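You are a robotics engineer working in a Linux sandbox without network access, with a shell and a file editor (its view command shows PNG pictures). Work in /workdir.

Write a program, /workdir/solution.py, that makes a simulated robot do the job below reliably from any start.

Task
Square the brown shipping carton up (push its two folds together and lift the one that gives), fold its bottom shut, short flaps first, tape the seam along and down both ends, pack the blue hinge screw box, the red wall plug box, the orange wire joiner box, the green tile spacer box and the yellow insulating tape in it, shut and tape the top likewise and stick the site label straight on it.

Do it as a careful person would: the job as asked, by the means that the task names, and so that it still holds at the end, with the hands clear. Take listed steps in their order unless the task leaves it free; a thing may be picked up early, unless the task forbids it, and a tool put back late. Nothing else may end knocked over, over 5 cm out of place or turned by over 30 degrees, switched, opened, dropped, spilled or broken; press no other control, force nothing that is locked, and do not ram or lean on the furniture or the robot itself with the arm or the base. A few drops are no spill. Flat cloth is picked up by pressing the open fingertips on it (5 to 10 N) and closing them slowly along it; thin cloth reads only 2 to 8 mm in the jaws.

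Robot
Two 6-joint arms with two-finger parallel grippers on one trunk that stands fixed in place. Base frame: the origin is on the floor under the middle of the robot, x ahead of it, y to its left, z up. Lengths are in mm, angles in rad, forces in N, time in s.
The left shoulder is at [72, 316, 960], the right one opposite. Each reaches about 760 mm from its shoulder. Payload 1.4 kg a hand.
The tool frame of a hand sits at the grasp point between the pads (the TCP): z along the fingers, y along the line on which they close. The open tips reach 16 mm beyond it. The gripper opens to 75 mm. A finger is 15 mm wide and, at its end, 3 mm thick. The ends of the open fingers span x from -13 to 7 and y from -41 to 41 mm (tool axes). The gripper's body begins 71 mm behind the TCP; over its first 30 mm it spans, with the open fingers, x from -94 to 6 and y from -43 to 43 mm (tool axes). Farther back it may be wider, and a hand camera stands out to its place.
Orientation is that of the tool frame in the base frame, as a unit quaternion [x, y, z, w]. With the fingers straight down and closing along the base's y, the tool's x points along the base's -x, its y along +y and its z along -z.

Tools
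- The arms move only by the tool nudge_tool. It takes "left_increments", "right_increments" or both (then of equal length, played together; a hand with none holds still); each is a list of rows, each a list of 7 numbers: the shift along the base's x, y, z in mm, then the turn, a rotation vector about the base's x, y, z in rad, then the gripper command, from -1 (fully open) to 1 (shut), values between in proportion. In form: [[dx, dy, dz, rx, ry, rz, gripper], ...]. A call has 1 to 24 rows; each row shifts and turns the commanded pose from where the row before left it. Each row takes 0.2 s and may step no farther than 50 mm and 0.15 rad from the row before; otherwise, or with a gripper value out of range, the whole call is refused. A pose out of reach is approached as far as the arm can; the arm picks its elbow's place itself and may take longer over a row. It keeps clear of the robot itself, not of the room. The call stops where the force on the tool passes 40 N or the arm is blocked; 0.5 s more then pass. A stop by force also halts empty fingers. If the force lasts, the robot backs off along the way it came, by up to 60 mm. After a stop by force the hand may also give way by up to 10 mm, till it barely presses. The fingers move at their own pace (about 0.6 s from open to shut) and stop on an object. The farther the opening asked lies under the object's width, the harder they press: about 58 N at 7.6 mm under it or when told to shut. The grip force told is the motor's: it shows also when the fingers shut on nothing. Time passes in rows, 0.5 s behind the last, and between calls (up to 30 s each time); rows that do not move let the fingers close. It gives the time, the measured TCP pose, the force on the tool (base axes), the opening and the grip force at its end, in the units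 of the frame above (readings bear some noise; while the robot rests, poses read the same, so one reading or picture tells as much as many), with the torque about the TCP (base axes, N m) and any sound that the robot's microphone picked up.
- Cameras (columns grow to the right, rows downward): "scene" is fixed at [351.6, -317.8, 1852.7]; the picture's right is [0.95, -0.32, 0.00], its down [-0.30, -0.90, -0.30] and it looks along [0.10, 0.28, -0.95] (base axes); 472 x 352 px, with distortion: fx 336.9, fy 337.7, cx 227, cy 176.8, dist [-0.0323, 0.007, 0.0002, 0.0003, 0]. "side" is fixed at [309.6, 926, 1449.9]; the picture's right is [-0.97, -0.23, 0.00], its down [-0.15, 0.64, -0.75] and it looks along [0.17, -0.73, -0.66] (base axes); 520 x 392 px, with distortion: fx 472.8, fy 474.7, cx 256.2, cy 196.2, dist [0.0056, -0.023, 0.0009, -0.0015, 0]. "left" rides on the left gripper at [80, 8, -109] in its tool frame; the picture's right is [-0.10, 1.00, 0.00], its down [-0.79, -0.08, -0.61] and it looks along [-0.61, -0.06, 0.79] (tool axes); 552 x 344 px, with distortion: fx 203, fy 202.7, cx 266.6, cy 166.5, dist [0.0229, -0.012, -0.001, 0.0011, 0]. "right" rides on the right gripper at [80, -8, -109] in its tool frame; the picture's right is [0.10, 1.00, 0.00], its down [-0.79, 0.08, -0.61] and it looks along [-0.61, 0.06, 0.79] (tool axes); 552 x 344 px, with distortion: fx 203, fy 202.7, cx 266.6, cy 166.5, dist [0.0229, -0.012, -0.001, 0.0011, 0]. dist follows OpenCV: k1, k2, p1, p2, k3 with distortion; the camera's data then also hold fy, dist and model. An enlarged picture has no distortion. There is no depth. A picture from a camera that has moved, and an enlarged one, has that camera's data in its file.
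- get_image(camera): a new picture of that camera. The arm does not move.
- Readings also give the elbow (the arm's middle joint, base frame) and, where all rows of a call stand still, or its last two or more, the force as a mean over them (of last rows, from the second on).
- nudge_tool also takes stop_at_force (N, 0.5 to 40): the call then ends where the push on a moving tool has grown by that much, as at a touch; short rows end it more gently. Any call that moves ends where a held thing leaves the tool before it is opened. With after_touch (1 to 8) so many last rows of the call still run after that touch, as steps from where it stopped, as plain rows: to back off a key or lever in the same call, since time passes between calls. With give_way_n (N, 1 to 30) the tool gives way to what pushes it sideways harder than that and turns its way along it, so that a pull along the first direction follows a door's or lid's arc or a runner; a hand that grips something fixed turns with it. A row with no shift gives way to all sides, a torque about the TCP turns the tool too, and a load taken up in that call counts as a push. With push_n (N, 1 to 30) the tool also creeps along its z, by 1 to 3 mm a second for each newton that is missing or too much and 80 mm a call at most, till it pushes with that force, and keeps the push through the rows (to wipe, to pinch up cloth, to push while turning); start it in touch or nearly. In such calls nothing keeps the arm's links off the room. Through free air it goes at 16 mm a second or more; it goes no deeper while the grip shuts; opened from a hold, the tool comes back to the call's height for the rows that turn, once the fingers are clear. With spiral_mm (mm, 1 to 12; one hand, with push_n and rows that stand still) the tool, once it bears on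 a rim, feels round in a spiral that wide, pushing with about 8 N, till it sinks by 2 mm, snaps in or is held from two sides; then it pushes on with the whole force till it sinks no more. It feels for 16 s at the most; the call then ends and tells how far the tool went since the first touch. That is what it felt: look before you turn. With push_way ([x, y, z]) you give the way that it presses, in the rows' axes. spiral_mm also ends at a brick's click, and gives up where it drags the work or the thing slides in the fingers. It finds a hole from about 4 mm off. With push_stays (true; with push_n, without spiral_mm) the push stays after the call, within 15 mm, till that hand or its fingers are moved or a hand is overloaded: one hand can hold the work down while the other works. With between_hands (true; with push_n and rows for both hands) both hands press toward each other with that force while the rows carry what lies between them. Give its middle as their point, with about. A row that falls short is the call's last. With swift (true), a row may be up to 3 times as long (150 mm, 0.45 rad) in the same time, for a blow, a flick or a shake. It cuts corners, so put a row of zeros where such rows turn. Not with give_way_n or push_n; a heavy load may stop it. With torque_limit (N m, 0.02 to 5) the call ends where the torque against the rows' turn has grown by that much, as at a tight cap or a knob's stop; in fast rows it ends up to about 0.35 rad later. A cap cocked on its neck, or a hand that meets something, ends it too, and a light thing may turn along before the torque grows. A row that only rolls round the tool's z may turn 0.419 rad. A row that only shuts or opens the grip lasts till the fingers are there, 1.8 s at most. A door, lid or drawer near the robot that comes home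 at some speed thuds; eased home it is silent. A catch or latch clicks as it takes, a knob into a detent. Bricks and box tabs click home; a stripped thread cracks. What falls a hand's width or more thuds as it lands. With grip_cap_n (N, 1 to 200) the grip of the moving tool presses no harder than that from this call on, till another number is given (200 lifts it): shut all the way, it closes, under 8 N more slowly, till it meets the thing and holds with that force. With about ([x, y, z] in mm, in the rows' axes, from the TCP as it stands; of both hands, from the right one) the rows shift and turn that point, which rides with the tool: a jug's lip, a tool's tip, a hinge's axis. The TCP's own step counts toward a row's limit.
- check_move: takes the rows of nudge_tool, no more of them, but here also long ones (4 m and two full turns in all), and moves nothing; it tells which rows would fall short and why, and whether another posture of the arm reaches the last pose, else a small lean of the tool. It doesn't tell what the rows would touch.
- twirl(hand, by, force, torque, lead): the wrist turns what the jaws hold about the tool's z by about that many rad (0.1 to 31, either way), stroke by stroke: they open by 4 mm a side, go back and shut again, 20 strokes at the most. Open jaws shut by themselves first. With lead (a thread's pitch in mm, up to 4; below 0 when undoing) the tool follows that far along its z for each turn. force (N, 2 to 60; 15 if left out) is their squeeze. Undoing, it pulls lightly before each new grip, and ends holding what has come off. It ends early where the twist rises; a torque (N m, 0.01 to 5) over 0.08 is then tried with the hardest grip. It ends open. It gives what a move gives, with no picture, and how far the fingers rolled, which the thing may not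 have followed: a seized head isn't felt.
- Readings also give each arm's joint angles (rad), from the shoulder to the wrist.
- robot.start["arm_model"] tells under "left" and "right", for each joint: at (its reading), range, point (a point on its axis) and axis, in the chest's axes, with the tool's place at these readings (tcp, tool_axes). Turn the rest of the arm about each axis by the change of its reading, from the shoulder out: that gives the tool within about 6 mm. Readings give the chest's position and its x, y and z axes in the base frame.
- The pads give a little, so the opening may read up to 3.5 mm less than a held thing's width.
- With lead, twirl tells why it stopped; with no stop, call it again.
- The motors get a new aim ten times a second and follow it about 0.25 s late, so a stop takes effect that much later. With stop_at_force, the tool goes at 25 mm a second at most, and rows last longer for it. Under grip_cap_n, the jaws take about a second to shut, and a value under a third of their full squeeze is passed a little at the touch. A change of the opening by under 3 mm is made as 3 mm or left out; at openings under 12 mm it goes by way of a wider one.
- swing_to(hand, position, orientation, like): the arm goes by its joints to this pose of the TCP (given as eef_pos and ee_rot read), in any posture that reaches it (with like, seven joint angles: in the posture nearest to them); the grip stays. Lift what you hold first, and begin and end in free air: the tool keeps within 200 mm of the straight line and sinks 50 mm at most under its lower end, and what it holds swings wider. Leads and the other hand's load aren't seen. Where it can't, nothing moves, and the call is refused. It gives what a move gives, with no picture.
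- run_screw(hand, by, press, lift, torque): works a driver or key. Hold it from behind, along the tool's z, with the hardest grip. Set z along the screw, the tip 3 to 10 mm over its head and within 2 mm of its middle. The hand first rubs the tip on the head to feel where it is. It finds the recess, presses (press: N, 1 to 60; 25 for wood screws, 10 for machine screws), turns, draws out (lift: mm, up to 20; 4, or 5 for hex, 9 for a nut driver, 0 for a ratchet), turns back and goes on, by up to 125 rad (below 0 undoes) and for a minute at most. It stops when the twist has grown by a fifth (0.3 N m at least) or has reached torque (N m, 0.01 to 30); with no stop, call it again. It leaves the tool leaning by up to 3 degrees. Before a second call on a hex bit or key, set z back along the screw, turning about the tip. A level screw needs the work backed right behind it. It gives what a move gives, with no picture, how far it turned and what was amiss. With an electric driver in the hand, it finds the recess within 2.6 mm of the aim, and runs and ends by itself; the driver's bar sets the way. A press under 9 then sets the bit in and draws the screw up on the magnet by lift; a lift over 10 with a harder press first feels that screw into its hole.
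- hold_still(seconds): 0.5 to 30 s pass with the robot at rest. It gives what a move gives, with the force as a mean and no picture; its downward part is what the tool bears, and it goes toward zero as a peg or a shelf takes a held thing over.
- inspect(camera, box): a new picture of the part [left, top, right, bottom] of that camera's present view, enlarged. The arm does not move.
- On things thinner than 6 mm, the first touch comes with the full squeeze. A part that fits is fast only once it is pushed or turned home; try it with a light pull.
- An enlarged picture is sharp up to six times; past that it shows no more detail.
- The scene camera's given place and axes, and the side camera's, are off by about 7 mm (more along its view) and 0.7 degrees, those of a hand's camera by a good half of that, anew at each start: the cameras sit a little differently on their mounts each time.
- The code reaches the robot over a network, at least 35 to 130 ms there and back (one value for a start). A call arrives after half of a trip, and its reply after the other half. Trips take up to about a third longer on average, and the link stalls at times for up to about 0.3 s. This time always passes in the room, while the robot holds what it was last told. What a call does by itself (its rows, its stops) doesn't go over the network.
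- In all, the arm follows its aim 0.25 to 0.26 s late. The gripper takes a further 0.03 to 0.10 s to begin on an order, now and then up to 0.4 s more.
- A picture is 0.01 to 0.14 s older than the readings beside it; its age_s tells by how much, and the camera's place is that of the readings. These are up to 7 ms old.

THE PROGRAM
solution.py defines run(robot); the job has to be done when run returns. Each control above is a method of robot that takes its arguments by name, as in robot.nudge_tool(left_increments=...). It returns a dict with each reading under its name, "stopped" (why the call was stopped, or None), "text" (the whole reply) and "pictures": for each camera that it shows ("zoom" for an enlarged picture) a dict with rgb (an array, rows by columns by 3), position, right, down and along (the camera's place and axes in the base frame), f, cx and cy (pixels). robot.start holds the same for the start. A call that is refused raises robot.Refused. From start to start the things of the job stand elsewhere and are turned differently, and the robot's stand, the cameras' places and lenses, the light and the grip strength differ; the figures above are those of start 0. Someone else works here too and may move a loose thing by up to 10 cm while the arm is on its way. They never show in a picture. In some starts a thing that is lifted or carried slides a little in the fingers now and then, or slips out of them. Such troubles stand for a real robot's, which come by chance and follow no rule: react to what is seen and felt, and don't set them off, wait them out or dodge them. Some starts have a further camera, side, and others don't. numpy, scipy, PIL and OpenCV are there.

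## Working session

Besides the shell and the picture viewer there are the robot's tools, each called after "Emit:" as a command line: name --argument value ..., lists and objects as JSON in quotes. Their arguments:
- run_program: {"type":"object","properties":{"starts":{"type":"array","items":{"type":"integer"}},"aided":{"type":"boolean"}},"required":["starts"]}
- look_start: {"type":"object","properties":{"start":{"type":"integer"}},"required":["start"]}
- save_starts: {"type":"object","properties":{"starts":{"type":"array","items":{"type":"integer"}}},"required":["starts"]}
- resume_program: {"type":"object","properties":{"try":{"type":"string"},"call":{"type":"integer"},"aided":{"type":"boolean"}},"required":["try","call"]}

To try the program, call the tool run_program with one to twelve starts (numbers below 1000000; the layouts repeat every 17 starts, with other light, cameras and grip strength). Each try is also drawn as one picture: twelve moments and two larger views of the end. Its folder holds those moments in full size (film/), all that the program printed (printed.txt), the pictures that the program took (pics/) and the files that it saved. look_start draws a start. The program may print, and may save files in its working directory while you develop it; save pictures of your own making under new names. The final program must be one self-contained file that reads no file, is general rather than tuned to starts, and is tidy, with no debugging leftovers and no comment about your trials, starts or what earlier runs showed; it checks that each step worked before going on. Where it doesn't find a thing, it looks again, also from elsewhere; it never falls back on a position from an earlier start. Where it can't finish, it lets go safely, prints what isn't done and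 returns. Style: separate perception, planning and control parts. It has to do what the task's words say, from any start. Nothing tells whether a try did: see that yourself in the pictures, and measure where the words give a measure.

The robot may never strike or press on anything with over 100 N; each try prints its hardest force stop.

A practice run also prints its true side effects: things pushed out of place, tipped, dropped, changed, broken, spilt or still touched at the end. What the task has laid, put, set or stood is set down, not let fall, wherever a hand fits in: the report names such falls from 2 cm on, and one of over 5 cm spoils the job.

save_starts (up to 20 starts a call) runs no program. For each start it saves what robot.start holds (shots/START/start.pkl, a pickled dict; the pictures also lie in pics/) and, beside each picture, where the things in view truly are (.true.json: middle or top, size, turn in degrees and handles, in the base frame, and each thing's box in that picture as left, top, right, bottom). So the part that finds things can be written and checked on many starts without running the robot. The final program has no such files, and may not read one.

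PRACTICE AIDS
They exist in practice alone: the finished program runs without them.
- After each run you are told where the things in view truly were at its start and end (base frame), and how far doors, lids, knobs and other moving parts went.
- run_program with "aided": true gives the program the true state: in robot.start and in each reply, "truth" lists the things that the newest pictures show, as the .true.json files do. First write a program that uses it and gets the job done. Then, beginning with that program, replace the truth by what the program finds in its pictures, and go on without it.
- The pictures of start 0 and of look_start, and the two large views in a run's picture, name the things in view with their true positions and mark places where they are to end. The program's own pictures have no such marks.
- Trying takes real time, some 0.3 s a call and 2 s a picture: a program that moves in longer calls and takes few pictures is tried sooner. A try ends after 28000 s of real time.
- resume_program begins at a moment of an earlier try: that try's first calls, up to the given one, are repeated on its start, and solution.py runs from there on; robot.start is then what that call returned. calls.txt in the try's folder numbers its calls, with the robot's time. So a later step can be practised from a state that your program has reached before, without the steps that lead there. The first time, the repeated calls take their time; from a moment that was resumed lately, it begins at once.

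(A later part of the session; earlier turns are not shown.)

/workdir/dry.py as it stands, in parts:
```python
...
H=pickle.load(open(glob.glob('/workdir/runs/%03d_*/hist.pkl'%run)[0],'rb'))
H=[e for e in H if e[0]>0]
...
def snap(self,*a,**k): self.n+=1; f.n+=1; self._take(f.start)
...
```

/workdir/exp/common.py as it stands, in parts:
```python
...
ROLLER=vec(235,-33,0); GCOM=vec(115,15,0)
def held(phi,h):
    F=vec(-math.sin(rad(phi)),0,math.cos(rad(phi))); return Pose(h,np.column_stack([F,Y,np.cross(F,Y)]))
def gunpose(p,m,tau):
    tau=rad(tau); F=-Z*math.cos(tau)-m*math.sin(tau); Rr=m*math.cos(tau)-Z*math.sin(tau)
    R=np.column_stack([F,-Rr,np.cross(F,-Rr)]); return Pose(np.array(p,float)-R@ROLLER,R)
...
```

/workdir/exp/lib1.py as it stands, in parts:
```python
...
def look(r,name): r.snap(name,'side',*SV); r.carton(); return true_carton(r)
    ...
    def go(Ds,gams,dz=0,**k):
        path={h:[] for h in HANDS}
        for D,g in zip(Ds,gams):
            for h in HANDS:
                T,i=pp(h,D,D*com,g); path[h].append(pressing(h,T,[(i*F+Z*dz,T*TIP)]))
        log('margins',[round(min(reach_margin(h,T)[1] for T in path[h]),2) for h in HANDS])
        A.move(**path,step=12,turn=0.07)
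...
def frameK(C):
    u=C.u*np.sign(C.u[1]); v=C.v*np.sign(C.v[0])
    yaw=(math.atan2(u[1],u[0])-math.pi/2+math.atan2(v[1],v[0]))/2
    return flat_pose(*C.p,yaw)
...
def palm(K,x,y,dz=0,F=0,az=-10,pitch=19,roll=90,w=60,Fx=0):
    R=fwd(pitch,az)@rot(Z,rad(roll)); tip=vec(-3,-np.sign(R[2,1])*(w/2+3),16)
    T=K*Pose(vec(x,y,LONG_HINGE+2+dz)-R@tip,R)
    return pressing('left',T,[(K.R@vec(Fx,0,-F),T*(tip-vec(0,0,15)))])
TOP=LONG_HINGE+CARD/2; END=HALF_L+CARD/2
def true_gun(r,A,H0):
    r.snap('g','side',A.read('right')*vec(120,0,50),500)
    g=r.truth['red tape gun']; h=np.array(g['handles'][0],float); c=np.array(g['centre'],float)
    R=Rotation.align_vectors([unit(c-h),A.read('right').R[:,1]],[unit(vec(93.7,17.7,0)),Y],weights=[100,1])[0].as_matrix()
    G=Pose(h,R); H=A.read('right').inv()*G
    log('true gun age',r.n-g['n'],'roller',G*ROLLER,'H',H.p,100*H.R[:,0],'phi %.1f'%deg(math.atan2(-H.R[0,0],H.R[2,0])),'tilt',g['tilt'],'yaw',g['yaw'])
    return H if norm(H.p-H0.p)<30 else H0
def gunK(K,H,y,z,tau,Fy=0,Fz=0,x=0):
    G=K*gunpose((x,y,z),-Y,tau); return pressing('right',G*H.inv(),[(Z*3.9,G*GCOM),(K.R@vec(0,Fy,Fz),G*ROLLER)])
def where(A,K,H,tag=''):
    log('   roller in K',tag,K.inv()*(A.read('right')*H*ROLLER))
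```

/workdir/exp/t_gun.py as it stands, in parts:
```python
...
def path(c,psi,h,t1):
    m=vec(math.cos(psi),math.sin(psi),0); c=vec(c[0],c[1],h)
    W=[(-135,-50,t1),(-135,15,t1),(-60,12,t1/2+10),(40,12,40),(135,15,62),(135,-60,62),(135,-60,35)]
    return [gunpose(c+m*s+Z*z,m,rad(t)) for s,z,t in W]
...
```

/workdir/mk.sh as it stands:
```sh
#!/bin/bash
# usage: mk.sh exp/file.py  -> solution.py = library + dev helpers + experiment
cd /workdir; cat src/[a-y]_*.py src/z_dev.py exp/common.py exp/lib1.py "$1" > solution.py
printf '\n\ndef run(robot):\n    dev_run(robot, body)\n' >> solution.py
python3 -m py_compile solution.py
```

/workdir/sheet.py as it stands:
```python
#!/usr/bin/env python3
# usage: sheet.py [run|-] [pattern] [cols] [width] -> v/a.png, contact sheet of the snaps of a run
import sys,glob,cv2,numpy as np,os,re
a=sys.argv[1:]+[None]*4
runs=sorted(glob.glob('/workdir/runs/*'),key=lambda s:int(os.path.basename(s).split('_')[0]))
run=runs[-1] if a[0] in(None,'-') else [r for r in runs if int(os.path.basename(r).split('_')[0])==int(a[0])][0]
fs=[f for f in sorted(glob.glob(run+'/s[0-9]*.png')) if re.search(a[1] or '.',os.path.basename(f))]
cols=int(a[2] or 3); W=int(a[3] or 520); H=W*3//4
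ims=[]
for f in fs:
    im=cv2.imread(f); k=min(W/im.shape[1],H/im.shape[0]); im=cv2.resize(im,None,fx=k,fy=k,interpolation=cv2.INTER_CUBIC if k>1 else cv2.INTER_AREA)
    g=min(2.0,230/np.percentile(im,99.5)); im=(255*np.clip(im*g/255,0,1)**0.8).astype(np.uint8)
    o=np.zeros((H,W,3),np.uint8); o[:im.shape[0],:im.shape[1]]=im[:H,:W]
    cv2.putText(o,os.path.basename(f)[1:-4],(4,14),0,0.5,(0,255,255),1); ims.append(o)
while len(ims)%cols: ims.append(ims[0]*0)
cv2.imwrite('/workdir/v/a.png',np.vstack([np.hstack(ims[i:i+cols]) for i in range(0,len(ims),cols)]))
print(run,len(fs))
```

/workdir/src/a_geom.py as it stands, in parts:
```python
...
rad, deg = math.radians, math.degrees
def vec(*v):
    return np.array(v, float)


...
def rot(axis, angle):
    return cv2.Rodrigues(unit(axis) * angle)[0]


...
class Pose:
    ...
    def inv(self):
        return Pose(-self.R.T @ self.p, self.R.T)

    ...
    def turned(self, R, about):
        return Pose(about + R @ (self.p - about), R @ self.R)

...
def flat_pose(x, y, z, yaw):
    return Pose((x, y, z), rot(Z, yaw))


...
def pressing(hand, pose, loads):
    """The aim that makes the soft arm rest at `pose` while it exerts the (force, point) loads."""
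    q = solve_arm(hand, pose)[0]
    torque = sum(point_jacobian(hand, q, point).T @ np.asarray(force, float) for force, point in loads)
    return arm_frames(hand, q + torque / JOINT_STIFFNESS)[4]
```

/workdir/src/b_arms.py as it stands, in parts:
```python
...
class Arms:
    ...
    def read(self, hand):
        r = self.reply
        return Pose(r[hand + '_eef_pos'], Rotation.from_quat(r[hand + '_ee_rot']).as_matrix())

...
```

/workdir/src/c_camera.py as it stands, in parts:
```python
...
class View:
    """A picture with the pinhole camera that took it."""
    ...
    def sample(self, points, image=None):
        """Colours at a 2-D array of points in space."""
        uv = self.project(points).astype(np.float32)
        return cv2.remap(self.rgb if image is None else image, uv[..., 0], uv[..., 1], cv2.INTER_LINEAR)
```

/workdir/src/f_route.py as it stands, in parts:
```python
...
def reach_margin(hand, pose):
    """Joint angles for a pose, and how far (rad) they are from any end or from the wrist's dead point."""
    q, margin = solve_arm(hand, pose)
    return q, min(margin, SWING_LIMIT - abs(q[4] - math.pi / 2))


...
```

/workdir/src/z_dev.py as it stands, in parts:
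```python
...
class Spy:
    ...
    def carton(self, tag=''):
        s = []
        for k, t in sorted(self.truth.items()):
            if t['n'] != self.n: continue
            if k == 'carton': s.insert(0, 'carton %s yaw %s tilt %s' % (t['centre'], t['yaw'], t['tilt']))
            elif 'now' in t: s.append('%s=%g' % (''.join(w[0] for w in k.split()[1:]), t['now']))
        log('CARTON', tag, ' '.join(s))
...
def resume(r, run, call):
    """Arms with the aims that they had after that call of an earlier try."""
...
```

```bash
cd /workdir; ./lg | cut -c1-200; ./sheet.py - 'press|roll|edge|leg|down|off|away|sc_' 4 480
```

```text
CARTON carton [350.0, -22.0, 876.0] yaw -89.0 tilt 90 bbf=90.3 bw=92.2 fbf=87.4 lbf=90 ltf=-0 lw=87.8 rbf=90
TRUE carton shear -2 [436.6 -23.9 876.1] x [0.4 100. 0.2] z [-0.3 0.2 -100. ] n 8 res 1.8
true gun age 0 roller [433. -60.6 948.9] H [34. -5.7 24. ] [94.6 -8.5 31.4] phi -71.7 tilt 90 yaw 90.0
 #206 t299 nudge L [466.1 66.4 958. ] F[-0.1 0.1 12.8] w58.9 R [424.7 -99.7 1222.4] F[0.2 0.2 -3.2] w21.8
 roller in K over [-1.3 6.2 81.3]
 #207 t301 nudge L [466.2 66.4 958. ] F[-0.6 -0.1 12.1] w58.9 R [424.7 -98.2 1204.4] F[-0.8 -0.7 2.5] w21.8 heard: rip
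 roller in K press [-1.6 6.1 62.8]
CARTON carton [350.0, -22.0, 876.0] yaw -89.0 tilt 90 bbf=90.3 bw=92.2 fbf=90.3 lbf=90 ltf=-0 lw=87.8 rbf=90
 #209 t303 nudge L [466.2 66.3 958. ] F[-0.5 -0.4 12.5] w58.9 R [425.6 -177.5 1193. ] F[-0.5 1.5 -0.2] w21.8 heard: rip, rip
 roller in K roll [-3.2 -46. 61.1]
CARTON carton [350.0, -22.0, 876.0] yaw -89.0 tilt 90 bbf=90.3 bw=92.2 fbf=90.2 lbf=90 ltf=-0 lw=87.8 rbf=90
 #211 t306 nudge L [466.2 66.3 958. ] F[-0.4 2.2 12.1] w58.9 R [423.9 -255.2 1180.5] F[0.6 0.7 4.5] w21.8 heard: rip
 roller in K roll [-7.5 -103. 58.2]
CARTON carton [350.0, -22.0, 876.0] yaw -89.0 tilt 90 bbf=90.3 bw=92.2 fbf=90.2 lbf=90 ltf=-0 lw=87.8 rbf=90
 #213 t311 nudge L [466.2 66.4 958. ] F[-1.6 0.9 12.5] w58.9 R [424. -384.9 1094.1] F[0.5 1. -3. ] w21.8
 #214 t313 nudge L [466.2 66.4 958. ] F[-0.4 1.4 12.3] w58.9 R [424.5 -397.8 1063.8] F[0.9 1.1 -1.8] w21.8
 roller in K edge [3.5 -141.2 36.9]
CARTON carton [350.0, -22.0, 876.0] yaw -89.0 tilt 90 bbf=90.3 bw=92.2 fbf=90.2 lbf=90 ltf=-0 lw=87.8 rbf=90
 #216 t314 nudge L [466.3 66.5 958. ] F[-1.1 0. 13. ] w58.9 R [423.4 -392.7 1063.5] F[0.3 -3.1 -2.6] w21.8 heard: rip
 roller in K leg2 [-2.2 -131.5 43.6]
CARTON carton [350.0, -22.0, 876.0] yaw -89.0 tilt 90 bbf=90.3 bw=92.2 fbf=90.2 lbf=90 ltf=-0 lw=87.8 rbf=90
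 #218 t315 nudge L [466.2 66.5 958. ] F[-0.6 0.7 13.6] w58.9 R [422. -384.6 1065.3] F[0.9 0.4 -2.8] w21.8
 roller in K leg3.5 [-12.1 -119.3 52.1]
CARTON carton [350.0, -22.0, 876.0] yaw -89.0 tilt 90 bbf=90.3 bw=92.2 fbf=90.2 lbf=90 ltf=-0 lw=87.8 rbf=90
 #220 t316 nudge L [466.3 66.5 958. ] F[0.4 0.4 12.3] w58.9 R [416.8 -371.9 1060.7] F[-0.1 -0.7 -3.8] w21.8 heard: snap
 roller in K leg5 [-35.7 -99.3 62.7]
CARTON carton [350.0, -22.0, 876.0] yaw -89.0 tilt 90 bbf=90.3 bw=92.2 fbf=90.2 lbf=90 ltf=-0 lw=87.8 rbf=90
 #222 t317 nudge L [466.3 66.5 958. ] F[-0.5 0.2 13.4] w58.9 R [414. -366.1 1060.8] F[-0.3 -1.2 -4.3] w21.8
 roller in K leg6.5 [-47.1 -90.2 71.6]
CARTON carton [350.0, -22.0, 876.0] yaw -89.0 tilt 90 bbf=90.3 bw=92.2 fbf=90.2 lbf=90 ltf=-0 lw=87.8 rbf=90
 #224 t320 nudge L [466.3 66.5 958. ] F[-0.5 0. 11.6] w58.9 R [411.3 -372.9 995.2] F[-1.2 0.5 1.7] w21.8
 roller in K down [-56.1 -82.2 50.6]
CARTON carton [350.0, -22.0, 876.0] yaw -89.0 tilt 90 bbf=90.3 bw=92.2 fbf=90.2 lbf=90 ltf=-0 lw=87.8 rbf=90
 #226 t322 nudge L [466.3 66.4 958. ] F[0.1 -0.4 12.4] w58.9 R [417.3 -401.2 1004.4] F[-0.4 0.7 2.6] w21.8
 roller in K off [-24.7 -112.1 46.8]
CARTON carton [350.0, -22.0, 876.0] yaw -89.0 tilt 90 bbf=90.3 bw=92.2 fbf=90.2 lbf=90 ltf=-0 lw=87.8 rbf=90
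 #228 t324 nudge L [466.3 66.4 958. ] F[-0.4 0.7 12.5] w58.9 R [421.2 -439.5 994.8] F[-2.1 1.2 -3.2] w21.8
 roller in K off50 [-4.7 -168.3 -7. ]
CARTON carton [350.0, -22.0, 876.0] yaw -89.0 tilt 90 bbf=90.3 bw=92.2 fbf=90.2 lbf=90 ltf=-0 lw=87.8 rbf=90
 #230 t326 nudge L [466.3 66.4 958. ] F[-0.7 0.4 13.2] w58.9 R [423.8 -457.3 1052.6] F[0.3 -1.2 -3.3] w21.8
 roller in K off90 [0.2 -212.1 9.2]
CARTON carton [350.0, -22.0, 876.0] yaw -89.0 tilt 90 bbf=90.3 bw=92.2 fbf=90.2 lbf=90 ltf=-0 lw=87.8 rbf=90
 #232 t330 nudge L [466.4 66.6 958. ] F[-0.3 0.5 12.5] w58.9 R [423.3 -329.9 1229. ] F[1. -0.7 -3.3] w21.8
 roller in K away [2.3 -245.5 82.3]
CARTON carton [350.0, -22.0, 876.0] yaw -89.0 tilt 90 bbf=90.3 bw=92.2 fbf=90.2 lbf=90 ltf=-0 lw=87.8 rbf=90
/workdir/runs/047_start8 14
```

View /workdir/v/a.png

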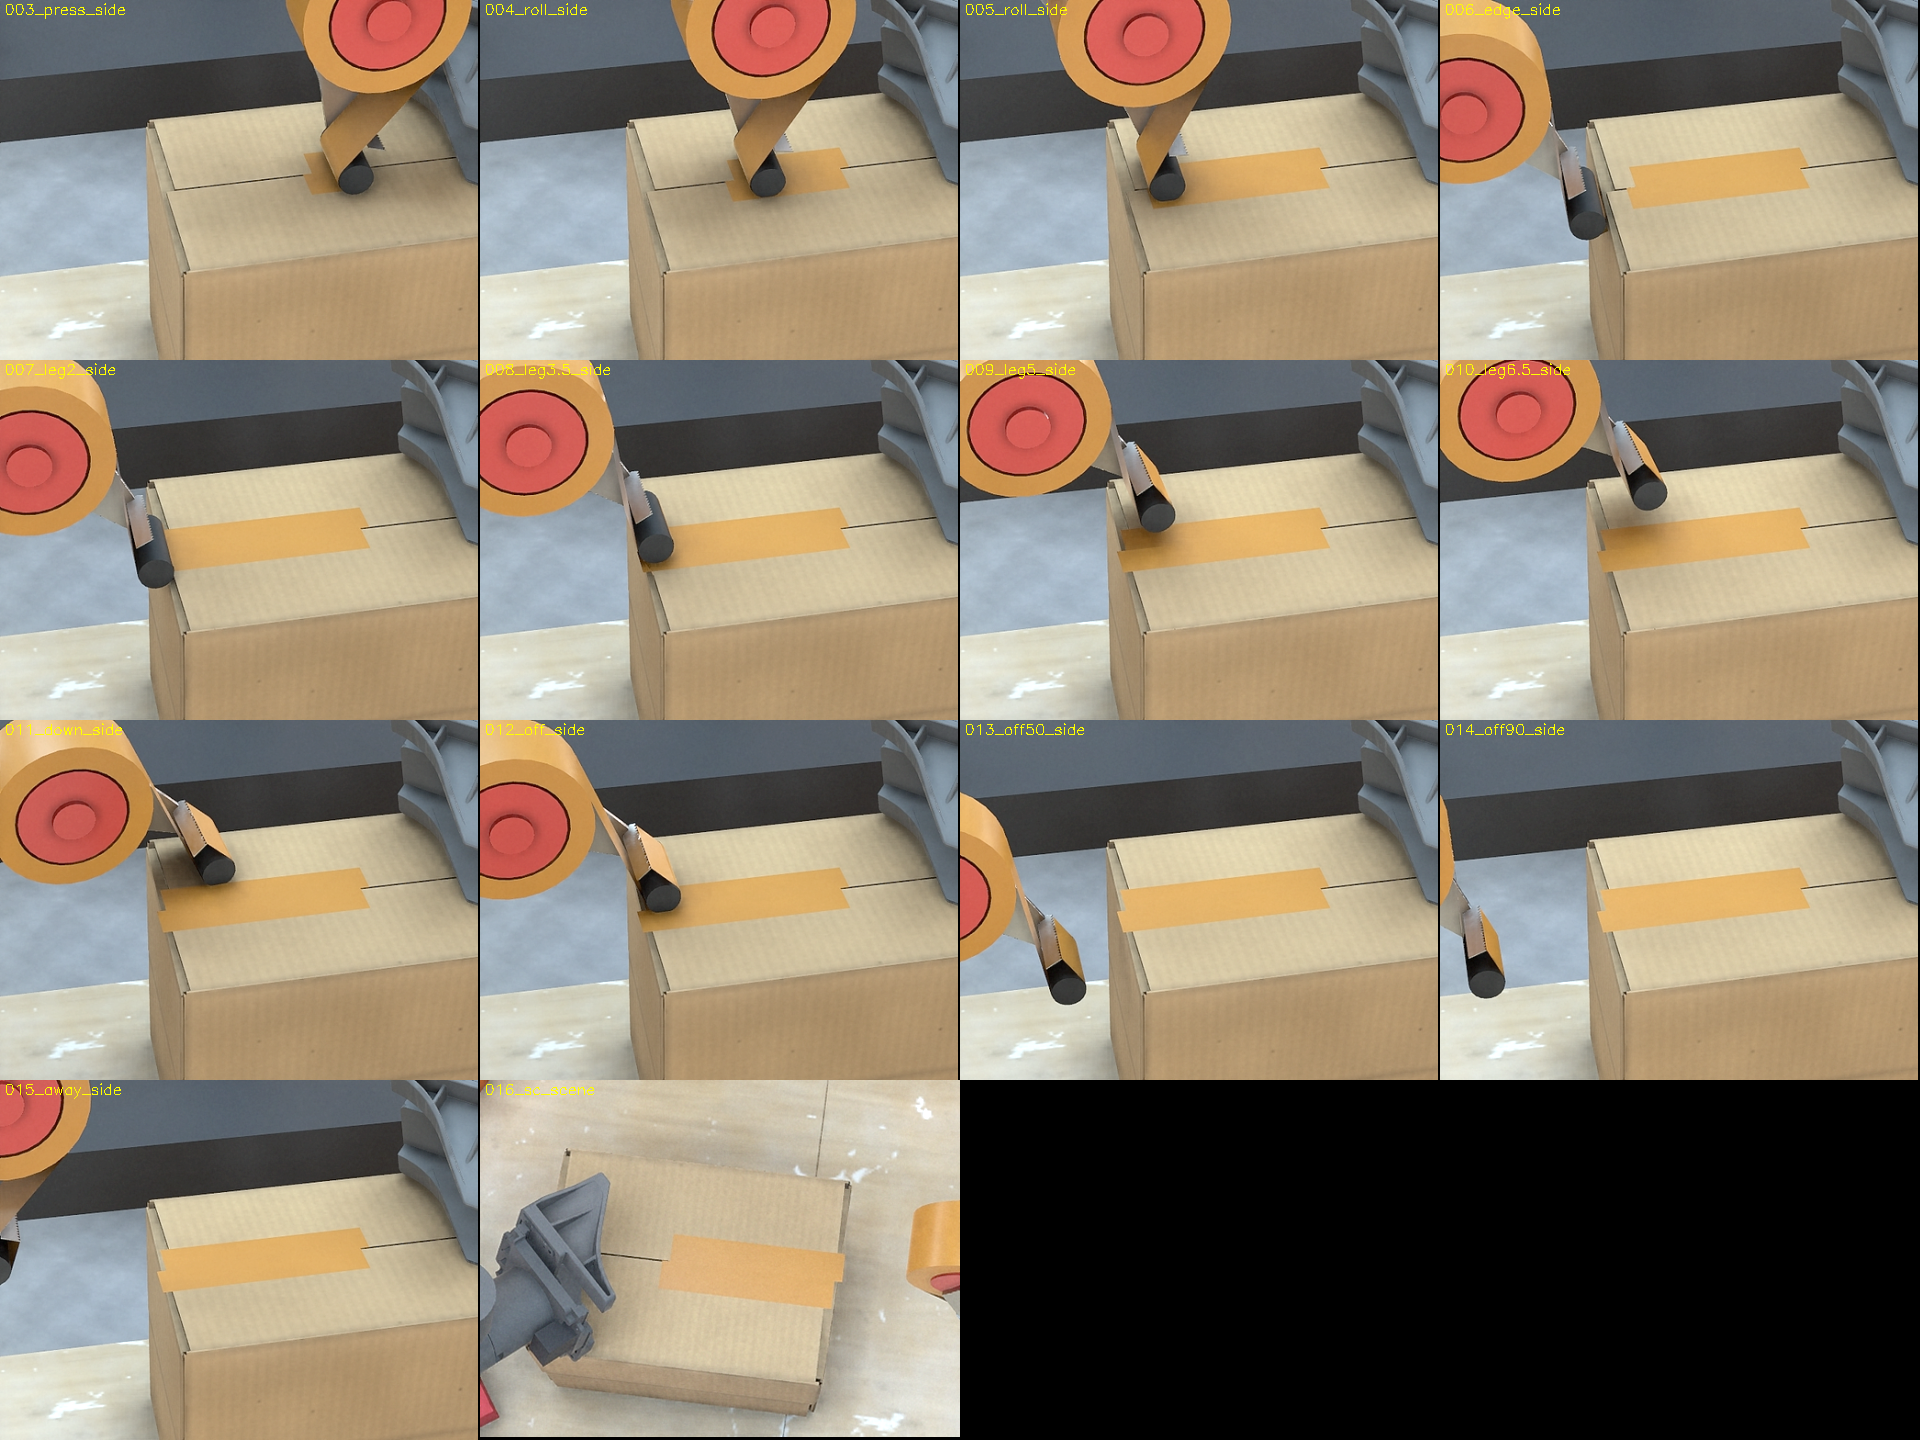

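```bash
cd /workdir; cat > exp/h2.py <<'E'
def body(r):
    A=resume(r,47,215)
    K=frameK(look(r,'a')); H=true_gun(r,A,held(-72,(34,-5.7,24)))
    def g(steps,tag,step=12,x=3,pic=False):
        A.go('right',[gunK(K,H,*s,x=x) for s in steps],step=step); where(A,K,H,tag)
        if pic: r.snap(tag,'side',K*vec(0,-110,TOP-20),220); r.carton()
    g([(-END-14,TOP-30,68)],'low',pic=True)
    for F in (1,2,3,4,5,6): g([(-END-12,TOP-30,68,F,0)],'leg%g'%F,pic=F in(2,4,6))
    true_gun(r,A,H)
    g([(-END-12,TOP-70,70,6,0)],'down',step=8,pic=True)
    g([(-END-20,TOP-70,70)],'off',step=8,pic=True)
    g([(-END-50,TOP-70,70)],'off50',step=8,pic=True)
    g([(-END-90,TOP-40,60)],'off90',step=8,pic=True)
    g([(-END-120,TOP+30,20)],'away',step=20,pic=True)
    r.snap('sc','scene',K*vec(0,-90,TOP),250)
    r.snap('hand','right')
E
./mk.sh exp/h2.py
```

```text
(no output)
```

Emit:
resume_program --try "047_start8" --call 215 --aided true

```text
start 8: the program ran to its end; ended at 333 s after 28 calls; force stops 0; side effects: px carton back bottom is still touched; px gun is still touched; picture: runs/048_start8/film.png
truly, at the start (base frame, mm): brown shipping carton middle [470.0, 0.0, 742.0], turned -90.0 degrees; blue hinge screw box middle [334.0, 324.0, 759.0], turned 128.0 degrees; brown shipping carton inside top [425.0, 0.0, 828.0], turned -90.0 degrees; red wall plug box middle [338.0, 191.0, 760.0], turned 36.0 degrees; orange wire joiner box middle [647.0, 234.0, 758.0], turned 154.0 degrees; green tile spacer box middle [455.0, 246.0, 757.0], turned -9.0 degrees; yellow insulating tape middle [480.0, 332.0, 749.0], turned 23.0 degrees; site label middle [390.0, -515.0, 815.0], turned -90.0 degrees; brown shipping carton back bottom flap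 middle [376.0, -170.0, 752.0], turned to 0.0 degrees (shut 90.0, open 0.0); brown shipping carton front bottom flap middle [376.0, 0.0, 742.0], turned to 0.0 degrees (shut 90.0, open 0.0); brown shipping carton back wall middle [470.0, -170.0, 752.0], turned to 178.0 degrees (shut 90.0, open 0.0); brown shipping carton left bottom flap middle [380.0, 35.0, 749.0], turned to 0.0 degrees (shut 90.0, open 0.0); brown shipping carton left wall middle [470.0, 35.0, 749.0], turned to 2.0 degrees (shut 90.0, open 0.0); brown shipping carton back top flap middle [564.0, -170.0, 752.0], turned to 0.0 degrees (shut 90.0, open 0.0); brown shipping carton right top flap middle [560.0, -205.0, 745.0], turned to -0.0 degrees (shut 90.0, open 0.0); brown shipping carton left top flap middle [560.0, 35.0, 749.0], turned to 0.0 degrees (shut 90.0, open 0.0)
truly, at the end (base frame, mm): brown shipping carton middle [350.0, -21.0, 876.0], turned -89.0 degrees; blue hinge screw box middle [334.0, 324.0, 759.0], turned 128.0 degrees; brown shipping carton inside top [437.0, -21.0, 921.0], turned -89.0 degrees; red wall plug box middle [337.0, 193.0, 760.0], turned 35.0 degrees; orange wire joiner box middle [647.0, 234.0, 758.0], turned 154.0 degrees; green tile spacer box middle [455.0, 246.0, 757.0], turned -9.0 degrees; yellow insulating tape middle [480.0, 332.0, 749.0], turned 23.0 degrees; site label middle [390.0, -515.0, 815.0], turned -90.0 degrees; brown shipping carton left bottom flap middle [435.0, 55.0, 923.0], turned to 90.0 degrees (shut 90.0, open 0.0); brown shipping carton left wall middle [436.0, 98.0, 876.0], turned to 87.7 degrees (shut 90.0, open 0.0); brown shipping carton back bottom flap middle [481.0, -27.0, 927.0], turned to 90.3 degrees (shut 90.0, open 0.0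); brown shipping carton front bottom flap middle [394.0, -21.0, 927.0], turned to 90.1 degrees (shut 90.0, open 0.0); brown shipping carton back wall middle [524.0, -26.0, 876.0], turned to 92.3 degrees (shut 90.0, open 0.0); red tape gun middle [434.0, -272.0, 1105.0], turned 92.0 degrees; brown shipping carton right bottom flap middle [439.0, -103.0, 923.0], turned to 90.0 degrees (shut 90.0, open 0.0); brown shipping carton left top flap middle [436.0, 98.0, 786.0], turned to -0.0 degrees (shut 90.0, open 0.0)
truly, parts that move: brown shipping carton back bottom flap turns from 90 (shut) to 0 (open) degrees: 0 at the start, 0 to 90.3 on the way, 90.3 at the end; brown shipping carton front bottom flap turns from 90 (shut) to 0 (open) degrees: 0 at the start, 0 to 90.3 on the way, 90.1 at the end; brown shipping carton back wall turns from 90 (shut) to 0 (open) degrees: 178 at the start, 92.2 to 178 on the way, 92.3 at the end; brown shipping carton left bottom flap turns from 90 (shut) to 0 (open) degrees: 0 at the start, 0 to 90 on the way, 90 at the end; brown shipping carton left wall turns from 90 (shut) to 0 (open) degrees: 2 at the start, 2 to 87.8 on the way, 87.7 at the end; brown shipping carton back top flap turns from 90 (shut) to 0 (open) degrees: 0 at the start, 0 to 0 on the way, 0 at the end; brown shipping carton right top flap turns from 90 (shut) to 0 (open) degrees: -0 at the start, -0 to -0 on the way, -0 at the end; brown shipping carton left top flap turns from 90 (shut) to 0 (open) degrees: 0 at the start, 0 to 0 on the way, -0 at the end
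```

```bash
cd /workdir; ./lg | grep -v CARTON | cut -c1-200; ./sheet.py - 'low|leg|down|off|away|sc_|hand' 4 480
```

```text
TRUE carton shear -2 [436.6 -23.9 876.1] x [0.4 100. 0.2] z [-0.3 0.2 -100. ] n 8 res 1.8
true gun age 0 roller [445.1 -162.1 926.6] H [29.3 -6.3 23.6] [94.2 -2.7 33.4] phi -70.5 tilt 89 yaw 88.0
 #219 t315 nudge L [466.2 66.4 958. ] F[-0.6 0.7 12.9] w58.9 R [424.4 -398.2 1036.9] F[-0.2 0.5 -2.2] w21.8
 roller in K low [2.9 -139. 21.8]
 #221 t316 nudge L [466.2 66.4 958. ] F[-0.9 0.2 12.3] w58.9 R [423.6 -395.2 1036.5] F[0.5 -1. -2.5] w21.8
 roller in K leg1 [0.9 -134.8 23.3]
 #222 t317 nudge L [466.3 66.5 958. ] F[-1. 0.3 13. ] w58.9 R [423.5 -394.9 1034.8] F[-0.3 -2.7 -3.3] w21.8
 roller in K leg2 [-1.1 -134.3 21.8]
 #224 t318 nudge L [466.3 66.4 958. ] F[-0.6 -0.3 13.2] w58.9 R [423.4 -394.6 1034.9] F[0.2 -4.1 -4.3] w21.8
 roller in K leg3 [-1.4 -133.8 22.3]
 #225 t319 nudge L [466.3 66.5 958. ] F[-0.2 1. 12.9] w58.9 R [423.5 -394.3 1035.3] F[0.3 -3.7 -4.8] w21.8
 roller in K leg4 [-1.5 -133.1 23.4]
 #227 t320 nudge L [466.3 66.5 958. ] F[-0.3 1. 13.6] w58.9 R [423.5 -394.1 1035.1] F[0.2 -4.5 -3.2] w21.8 heard: snap, rip
 roller in K leg5 [-1.9 -132.5 23.9]
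 #228 t321 nudge L [466.6 67.3 958.2] F[-0.7 1.2 13.8] w58.7 R [423. -393.4 1035.2] F[-0.4 -5.8 -3.9] w21.8
 roller in K leg6 [-2.6 -131. 25.2]
true gun age 0 roller [437.7 -159.9 898.6] H [26.1 -6.5 23.4] [93.6 -4.4 34.9] phi -69.6 tilt 90 yaw 90.0
 #231 t323 nudge L [466.7 67.5 958.2] F[-0.8 2.1 13.2] w58.9 R [423.7 -399.1 987. ] F[0.4 -4.6 -2.5] w21.8 heard: rip
 roller in K down [-1.1 -131.9 -14. ]
 #233 t325 nudge L [466.3 66.5 957.9] F[-0.1 0.2 12.9] w58.9 R [423.8 -408.7 984.4] F[0.7 -0.7 -4. ] w21.8
 roller in K off [3.6 -143.9 -20.8]
 #235 t326 nudge L [466.3 66.6 957.9] F[-0.5 0.3 11.8] w58.9 R [423.2 -436.9 985.8] F[-0.8 0.7 -3.2] w21.8
 roller in K off50 [3.6 -172.7 -20.3]
 #237 t329 nudge L [466.3 66.5 957.9] F[0.2 0.6 12. ] w58.9 R [423.9 -452.5 1052.6] F[-1. 2.3 -6.1] w21.8
 roller in K off90 [1.6 -212.7 8.8]
 #239 t333 nudge L [466.3 66.6 957.9] F[-0.7 -0.4 13. ] w58.9 R [424.3 -326.2 1226.6] F[-1.2 -0.4 -7.3] w21.8 heard: snap
 roller in K away [3.3 -246.4 83. ]
/workdir/runs/048_start8 11
```

View /workdir/v/a.png

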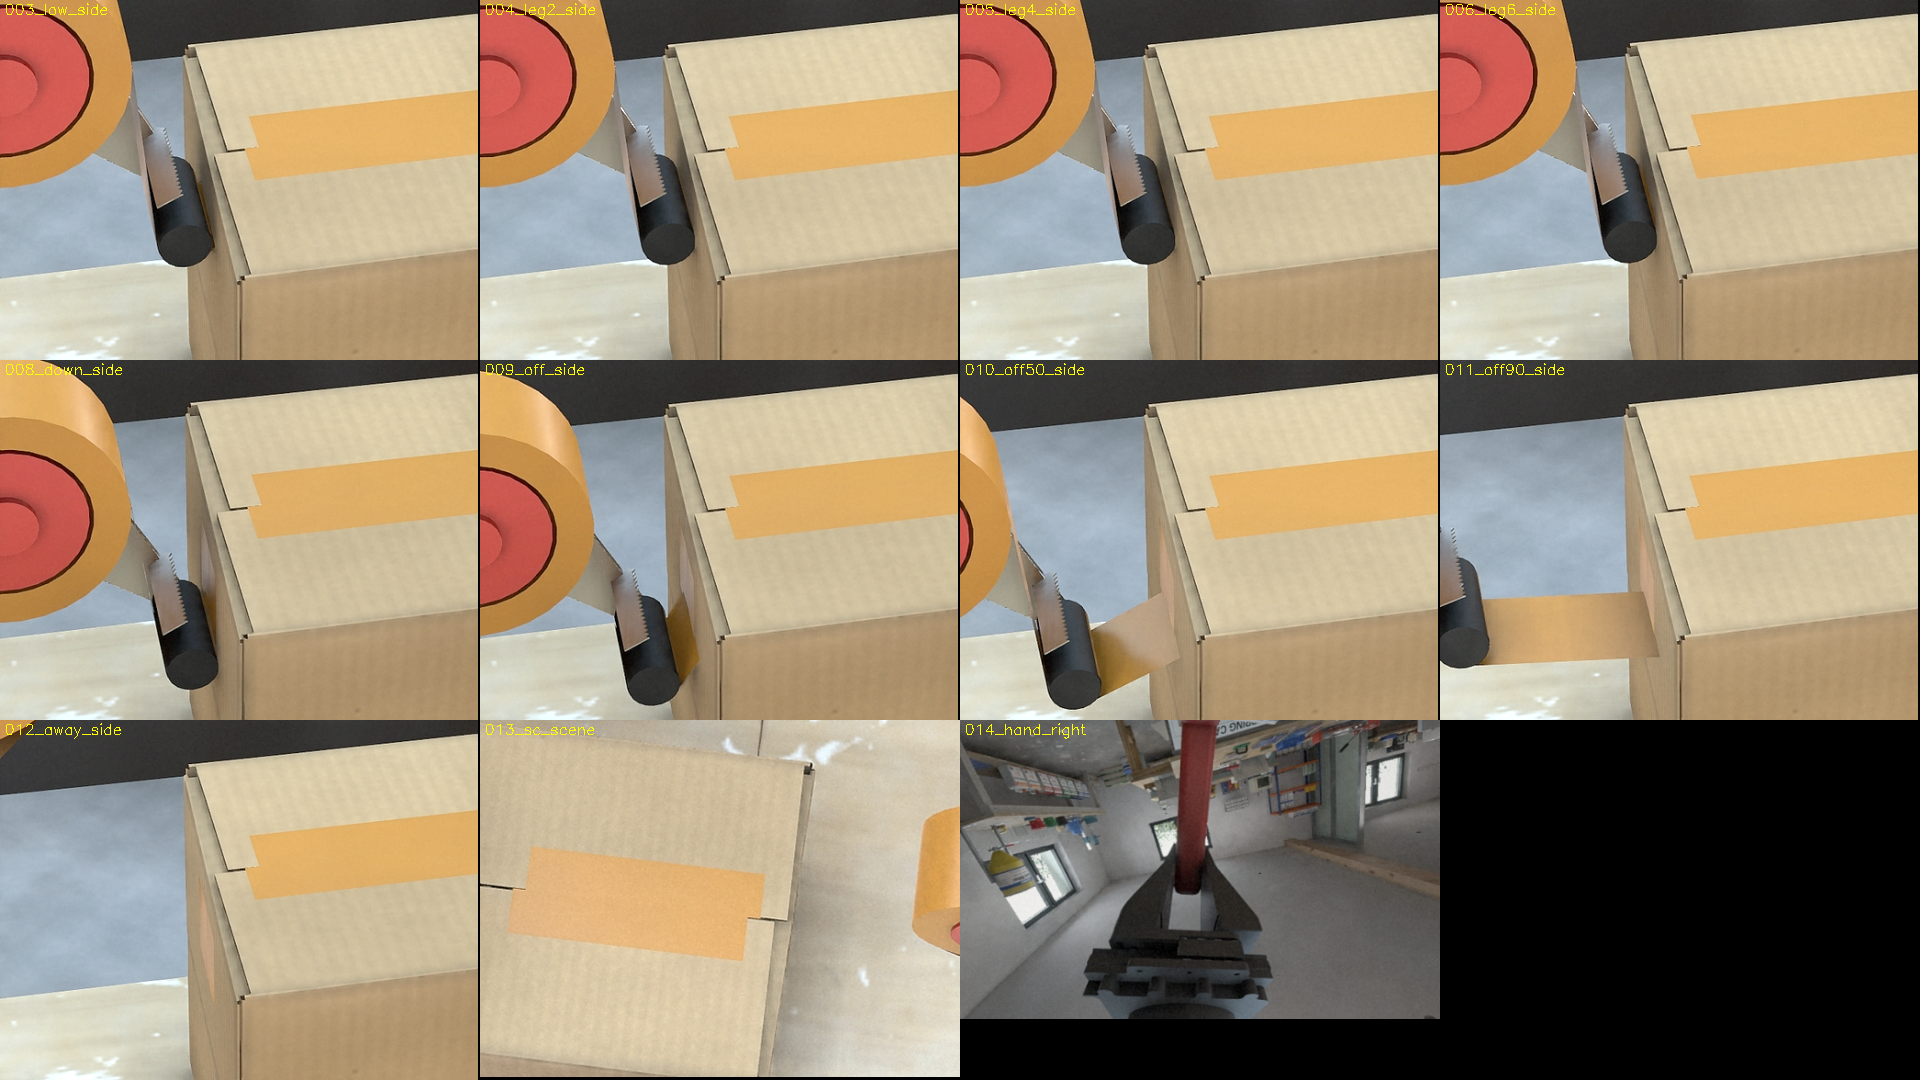

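```bash
cd /workdir; cat > /tmp/w.py <<'E'
import sys; sys.path.insert(0,'/workdir')
exec(open('/workdir/exp/offline.py').read())
import pickle,glob
out=[]
for f in ('s012_away_side','s011_off90_side'):
    p,l,t=pickle.load(open('/workdir/runs/048_start8/%s.pkl'%f,'rb'))
    V=View(p); K=flat_pose(437.5,-23,876.1,rad(-0.2))
    xs=np.arange(-100,100,0.4); zs=np.arange(80,-70,-0.4)
    for dy in (0,):
        P=np.stack(np.broadcast_arrays(xs[None,:],-123.5+dy,zs[:,None]),-1)
        im=V.sample(K*P).astype(float); im=np.clip((im-im.mean())*2.5+128,0,255).astype(np.uint8); out.append(im)
cv2.imwrite('/workdir/v/a.png',np.hstack(out)[...,::-1])
E
python3 /tmp/w.py
```

```text
(no output)
```

View /workdir/v/a.png

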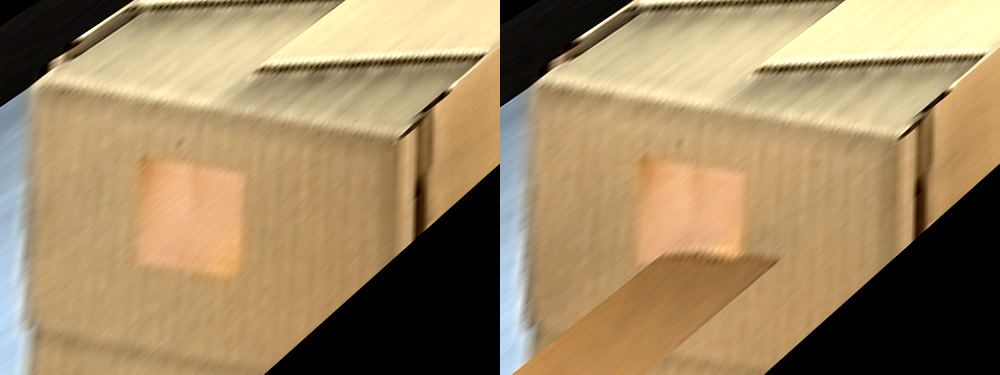

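```bash
cd /workdir
cat > /tmp/r.py <<'E'
import sys; sys.path.insert(0,'/workdir')
exec(open('/workdir/exp/offline.py').read())
K=flat_pose(437,-24,876,0); H=held(-71,(32,-5.7,24))
def gk(y,z,tau,az=0,lean=0,F=(0,0,0),x=0):
    G=gunpose((x,y,z),-Y,tau); G=K*G.turned(rot(Z,rad(az))@rot(Y,rad(lean)),vec(x,y,z))
    return pressing('right',G*H.inv(),[(Z*3.9,G*GCOM),(K.R@np.array(F),G*ROLLER)]),G
for az in (0,10,20,30):
  for lean in (0,-10,-20):
    print(az,lean,[ '%.2f'%min(reach_margin('right',gk(END+12,TOP-z,tau,az,lean,(0,-F,0))[0])[1] for z in (15,55) for F in (0,6)) for tau in (0,8,16,24)], 'top',['%.2f'%reach_margin('right',gk(112,TOP+25,tau,az,lean)[0])[1] for tau in (10,20,30,40)])
E
python3 /tmp/r.py
```

```text
Traceback (most recent call last):
  File "/tmp/r.py", line 3, in <module>
    K=flat_pose(437,-24,876,0); H=held(-71,(32,-5.7,24))
                                  ^^^^
NameError: name 'held' is not defined. Did you mean: 'help'?
```

```bash
cd /workdir; cat exp/offline.py dry.py; sed -i "2a exec(open('/workdir/exp/common.py').read()); exec(open('/workdir/exp/lib1.py').read())" /tmp/r.py; python3 /tmp/r.py
```

```text
import glob,pickle,json,sys,os
for f in sorted(glob.glob('/workdir/src/[a-y]_*.py')): exec(compile(open(f).read(),f,'exec'))
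np.set_printoptions(precision=1,suppress=True,linewidth=200)
def start(s): return pickle.load(open(f'/workdir/shots/{s}/start.pkl','rb'))
def truth(s):
    T={}
    for f in glob.glob(f'/workdir/shots/{s}/pics/*.true.json'):
        for t in json.load(open(f))['things']: T[t['name'].replace('brown shipping ','')]=t
    return T
def rundir(n): return glob.glob('/workdir/runs/%03d_*'%n)[0]
def bright(im): return (255*np.clip(im*min(2.5,230/np.percentile(im,99.5))/255,0,1)**0.8).astype(np.uint8)
def grid(ims,cols):
    ims=list(ims)
    while len(ims)%cols: ims.append(ims[0]*0)
    return np.vstack([np.hstack(ims[i:i+cols]) for i in range(0,len(ims),cols)])
def show(im,name='a'): cv2.imwrite(f'/workdir/v/{name}.png',im[...,::-1] if im.ndim==3 else im)
def snaps(n,pat=''):
    return [pickle.load(open(f,'rb')) for f in sorted(glob.glob(rundir(n)+'/s[0-9]*%s*.pkl'%pat))]
def rpose(rd,h): return Pose(rd[h+'_eef_pos'],Rotation.from_quat(rd[h+'_ee_rot']).as_matrix())
def draw_balls(im,v,B,k=1,col=(0,255,0)):
    uv=v.project(B[:,:3]); d=(v.pose.inv()*B[:,:3])[:,2]
    for (a,b),dd,r in zip(uv,d,B[:,3]):
        if dd>10: cv2.circle(im,(int((a+.5)*k),int((b+.5)*k)),max(1,int(k*r*v.K[0,0]/dd)),col,1)

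def aims(run):
    """call -> (aims, reply, kw)"""
    H=pickle.load(open(rundir(run)+'/hist.pkl','rb')); out={}
    if H[0][0]==0: aim={h:Pose(*H[0][1][0][h]) for h in HANDS}
    else: st=start(8); aim={h:rpose(st,h) for h in HANDS}
    for e in H:
        if e[0]==0: continue
        n,name,kw,rep=e
        for h in HANDS:
            rows=kw.get(h+'_increments',[]) if name=='nudge_tool' else []
            for row in rows: aim[h]=Pose(aim[h].p+row[:3],exp_rot(row[3:6])@aim[h].R)
            if rows and (rep['stopped'] or h+' hand out of reach' in rep['text']): aim[h]=rpose(rep,h)
        if 'left_eef_pos' in rep: out[n]=(dict(aim),rep,kw)
    return out
#!/usr/bin/env python3
"""dry.py RUN CALL : kinematic dry run of solution.py from that moment"""
import sys,os,glob,pickle,numpy as np
from scipy.spatial.transform import Rotation
os.makedirs('/tmp/dry',exist_ok=True); os.chdir('/tmp/dry')
G={}; exec(compile(open('/workdir/solution.py').read(),'solution.py','exec'),G)
run,call=int(sys.argv[1]),int(sys.argv[2])
H=pickle.load(open(glob.glob('/workdir/runs/%03d_*/hist.pkl'%run)[0],'rb'))
H=[e for e in H if e[0]>0]
rep=[e[3] for e in H if e[0]<=call and 'left_eef_pos' in e[3]][-1]
tr={}
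for e in H:
    if e[0]<=call+1:
        for t in e[3].get('truth',[]): tr[t['name']]=t
class Fake:
    Refused=RuntimeError
    def __init__(s):
        s.start=dict(rep,pictures={},truth=list(tr.values())); s.r=dict(s.start); s.n=call
        s.P={h:G['Pose'](rep[h+'_eef_pos'],Rotation.from_quat(rep[h+'_ee_rot']).as_matrix()) for h in G['HANDS']}
    def nudge_tool(s,**k):
        s.n+=1; out=[]; r=dict(s.r,stopped=None,text=''); Q={}
        for h in G['HANDS']:
            rows=k.get(h+'_increments')
            if not rows: continue
            ms=[];Q[h]=[]
            for row in rows:
                assert np.linalg.norm(row[:3])<=50.001 and np.linalg.norm(row[3:6])<=0.1501,row
                s.P[h]=G['Pose'](s.P[h].p+row[:3],G['exp_rot'](row[3:6])@s.P[h].R)
                q,m=G['reach_margin'](h,s.P[h]); ms.append((m,s.P[h].p,q)); Q[h].append(q)
            m,p,qq=min(ms,key=lambda t:t[0])
            out.append('%s %.2f'%(h[0],m)+(' !!! at %s q %s'%(p.round(),np.degrees(qq).round()) if m<0.05 else ''))
            r[h+'_eef_pos']=list(s.P[h].p); r[h+'_ee_rot']=list(Rotation.from_matrix(s.P[h].R).as_quat())
            r[h+'_joint angles']=list(np.insert(q,2,0)); r[h+'_grip_width']=(1-rows[-1][6])*37.5
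            r['time_s']=s.r['time_s']+0.5+0.2*len(rows)
        B={h:np.vstack([G['placed'](G['hand_balls'](round(r[h+'_grip_width'])),s.P[h]),G['link_balls'](h,np.delete(r[h+'_joint angles'],2))]) for h in G['HANDS']}
        gap=G['gap_between'](B['left'],B['right']); tk=min(G['clearance'](b,G['TRUNK']) for b in B.values())
        if '-v' in sys.argv or '!!!' in ''.join(out) or gap<15 or tk<10: print('#%d'%s.n,*out,'arms gap %.0f trunk %.0f'%(gap,tk))
        s.r=r; return r
    def hold_still(s,seconds): s.n+=1; return s.r
f=Fake(); Spy=G['Spy']
def snap(self,*a,**k): self.n+=1; f.n+=1; self._take(f.start)
Spy.snap=snap
G['run'](f); print('dry done at',f.n,'t',round(f.r['time_s']))
t=open('log.txt').read()
if 'Traceback' in t: print(t[t.index('Traceback'):][-900:])
0 0 ['-0.12', '-0.12', '0.47', '0.58'] top ['-0.10', '0.63', '0.85', '1.02']
0 -10 ['0.09', '0.18', '0.27', '0.39'] top ['0.37', '0.51', '0.67', '0.87']
0 -20 ['-0.03', '0.04', '0.13', '0.24'] top ['0.24', '0.36', '0.52', '0.72']
10 0 ['-0.12', '0.38', '0.70', '0.84'] top ['0.24', '0.73', '1.05', '1.25']
10 -10 ['0.29', '0.40', '0.54', '0.69'] top ['0.61', '0.79', '1.00', '1.04']
10 -20 ['0.16', '0.27', '0.40', '0.56'] top ['0.47', '0.65', '0.88', '0.73']
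20 0 ['0.24', '0.58', '0.82', '1.02'] top ['0.44', '0.75', '1.00', '1.22']
20 -10 ['0.51', '0.66', '0.83', '1.02'] top ['0.87', '1.09', '1.27', '1.10']
20 -20 ['0.38', '0.53', '0.71', '0.72'] top ['0.75', '0.99', '0.91', '0.78']
30 0 ['0.52', '0.69', '0.83', '0.97'] top ['0.53', '0.72', '0.90', '1.06']
30 -10 ['0.75', '0.93', '1.13', '1.09'] top ['1.13', '1.25', '1.29', '1.06']
30 -20 ['0.65', '0.84', '0.80', '0.73'] top ['1.07', '1.04', '0.95', '0.88']
```

```bash
cd /workdir; cat >> exp/lib1.py <<'E'
def gunK(K,H,y,z,tau,Fy=0,Fz=0,x=0,az=0,lean=0):
    G=K*gunpose((x,y,z),-Y,tau).turned(rot(Z,rad(az))@rot(Y,rad(lean)),vec(x,y,z))
    return pressing('right',G*H.inv(),[(Z*3.9,G*GCOM),(K.R@vec(0,Fy,Fz),G*ROLLER)])
E
cat > exp/h3.py <<'E'
def body(r):
    A=resume(r,48,202)
    K=frameK(look(r,'a')); H=true_gun(r,A,held(-72,(36.3,-2.4,22.1)))
    def g(steps,tag,step=12,x=3,pic=None,**k):
        A.go('right',[gunK(K,H,*s,x=x,**k) for s in steps],step=step); where(A,K,H,tag)
        if pic is not None: r.snap(tag,'side',K*vec(0,pic,TOP-20),330); r.carton()
    g([(28,TOP+35,50)],'over',step=25); H=true_gun(r,A,H)
    g([(28,TOP+12,50,0,-6.5)],'press',pic=0)
    g([(-108,TOP+12,55,0,-6.5)],'roll',pic=-70); H=true_gun(r,A,H)
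    g([(-108,TOP+20,58),(-END-20,TOP+12,62),(-END-18,TOP-20,65)],'edge')
    g([(-END-12,TOP-20,65,6,0)],'leg',pic=-100); true_gun(r,A,H)
    g([(-END-12,TOP-58,65,6,0)],'down',step=8)
    for tau in (50,40,30,22): g([(-END-16,TOP-58,tau)],'cut%d'%tau,pic=-100)
    g([(-END-70,TOP-40,40),(-END-70,TOP+50,30)],'away',step=25,pic=-100)
    A.go('left',[palm(K,38,85,dz=0,F=4,az=-45),palm(K,38,85,dz=25,az=-45),palm(K,-42,-5,dz=25,az=-40),palm(K,-42,-5,F=18,az=-40)],step=20)
    k=dict(az=15,lean=-8)
    g([(0,TOP+50,25),(END+30,TOP+35,12),(END+30,TOP-55,8)],'left',step=30,**k); H=true_gun(r,A,H)
    for F in (1,3,4.5,6): g([(END+12,TOP-55,8,-F,0)],'lleg%g'%F,pic=100 if F in (1,6) else None,**k)
    true_gun(r,A,H)
    g([(END+12,TOP-19,8,-6,0)],'lup',step=8,pic=100,**k)
    g([(END+20,TOP-19,10),(END+18,TOP+20,15),(108,TOP+22,25)],'ledge',**k); H=true_gun(r,A,H)
    g([(108,TOP+12,25,0,-6.5)],'lpress',pic=70,**k)
    g([(20,TOP+12,25,0,-6.5)],'lroll',pic=50,**k)
    for tau in (0,-15,-30): g([(20,TOP+16,tau)],'lcut%d'%tau,pic=50,**k)
    g([(10,TOP+40,0),(-150,TOP+60,25)],'away',step=25,pic=0)
    r.snap('sc','scene',K*vec(0,0,TOP),400)
E
./mk.sh exp/h3.py; ./dry.py 48 202 -v
```

```text
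#205 r 0.93 arms gap 218 trunk 69
#207 r 0.80 arms gap 206 trunk 71
#209 r 0.72 arms gap 343 trunk 74
#212 r 0.39 arms gap 398 trunk 76
#213 r 0.29 arms gap 387 trunk 76
#216 r 0.29 arms gap 389 trunk 76
#217 r 0.33 arms gap 351 trunk 74
#219 r 0.70 arms gap 315 trunk 71
#221 r 0.80 arms gap 278 trunk 69
#223 r 0.90 arms gap 246 trunk 69
#225 r 0.72 arms gap 359 trunk 73
#227 l 0.33 arms gap 261 trunk 73
#228 l 0.37 arms gap 293 trunk 73
#229 r 0.67 arms gap -26 trunk 49
#231 r 0.66 arms gap -38 trunk 55
#233 r 0.61 arms gap -48 trunk 58
#234 r 0.57 arms gap -50 trunk 58
#235 r 0.53 arms gap -37 trunk 60
#238 r 0.53 arms gap -24 trunk 60
#240 r 0.56 arms gap 63 trunk 76
#242 r 1.09 arms gap 33 trunk 77
#244 r 1.10 arms gap 105 trunk 74
#246 r 0.68 arms gap 45 trunk 65
#248 r 0.40 arms gap 12 trunk 26
#250 r 0.20 arms gap -25 trunk 3
#252 r -0.06 !!! at [ 425.   13. 1226.] q [ 55.  35.  17.  74. 142.  34.] arms gap 257 trunk 73
dry done at 254 t 354
```

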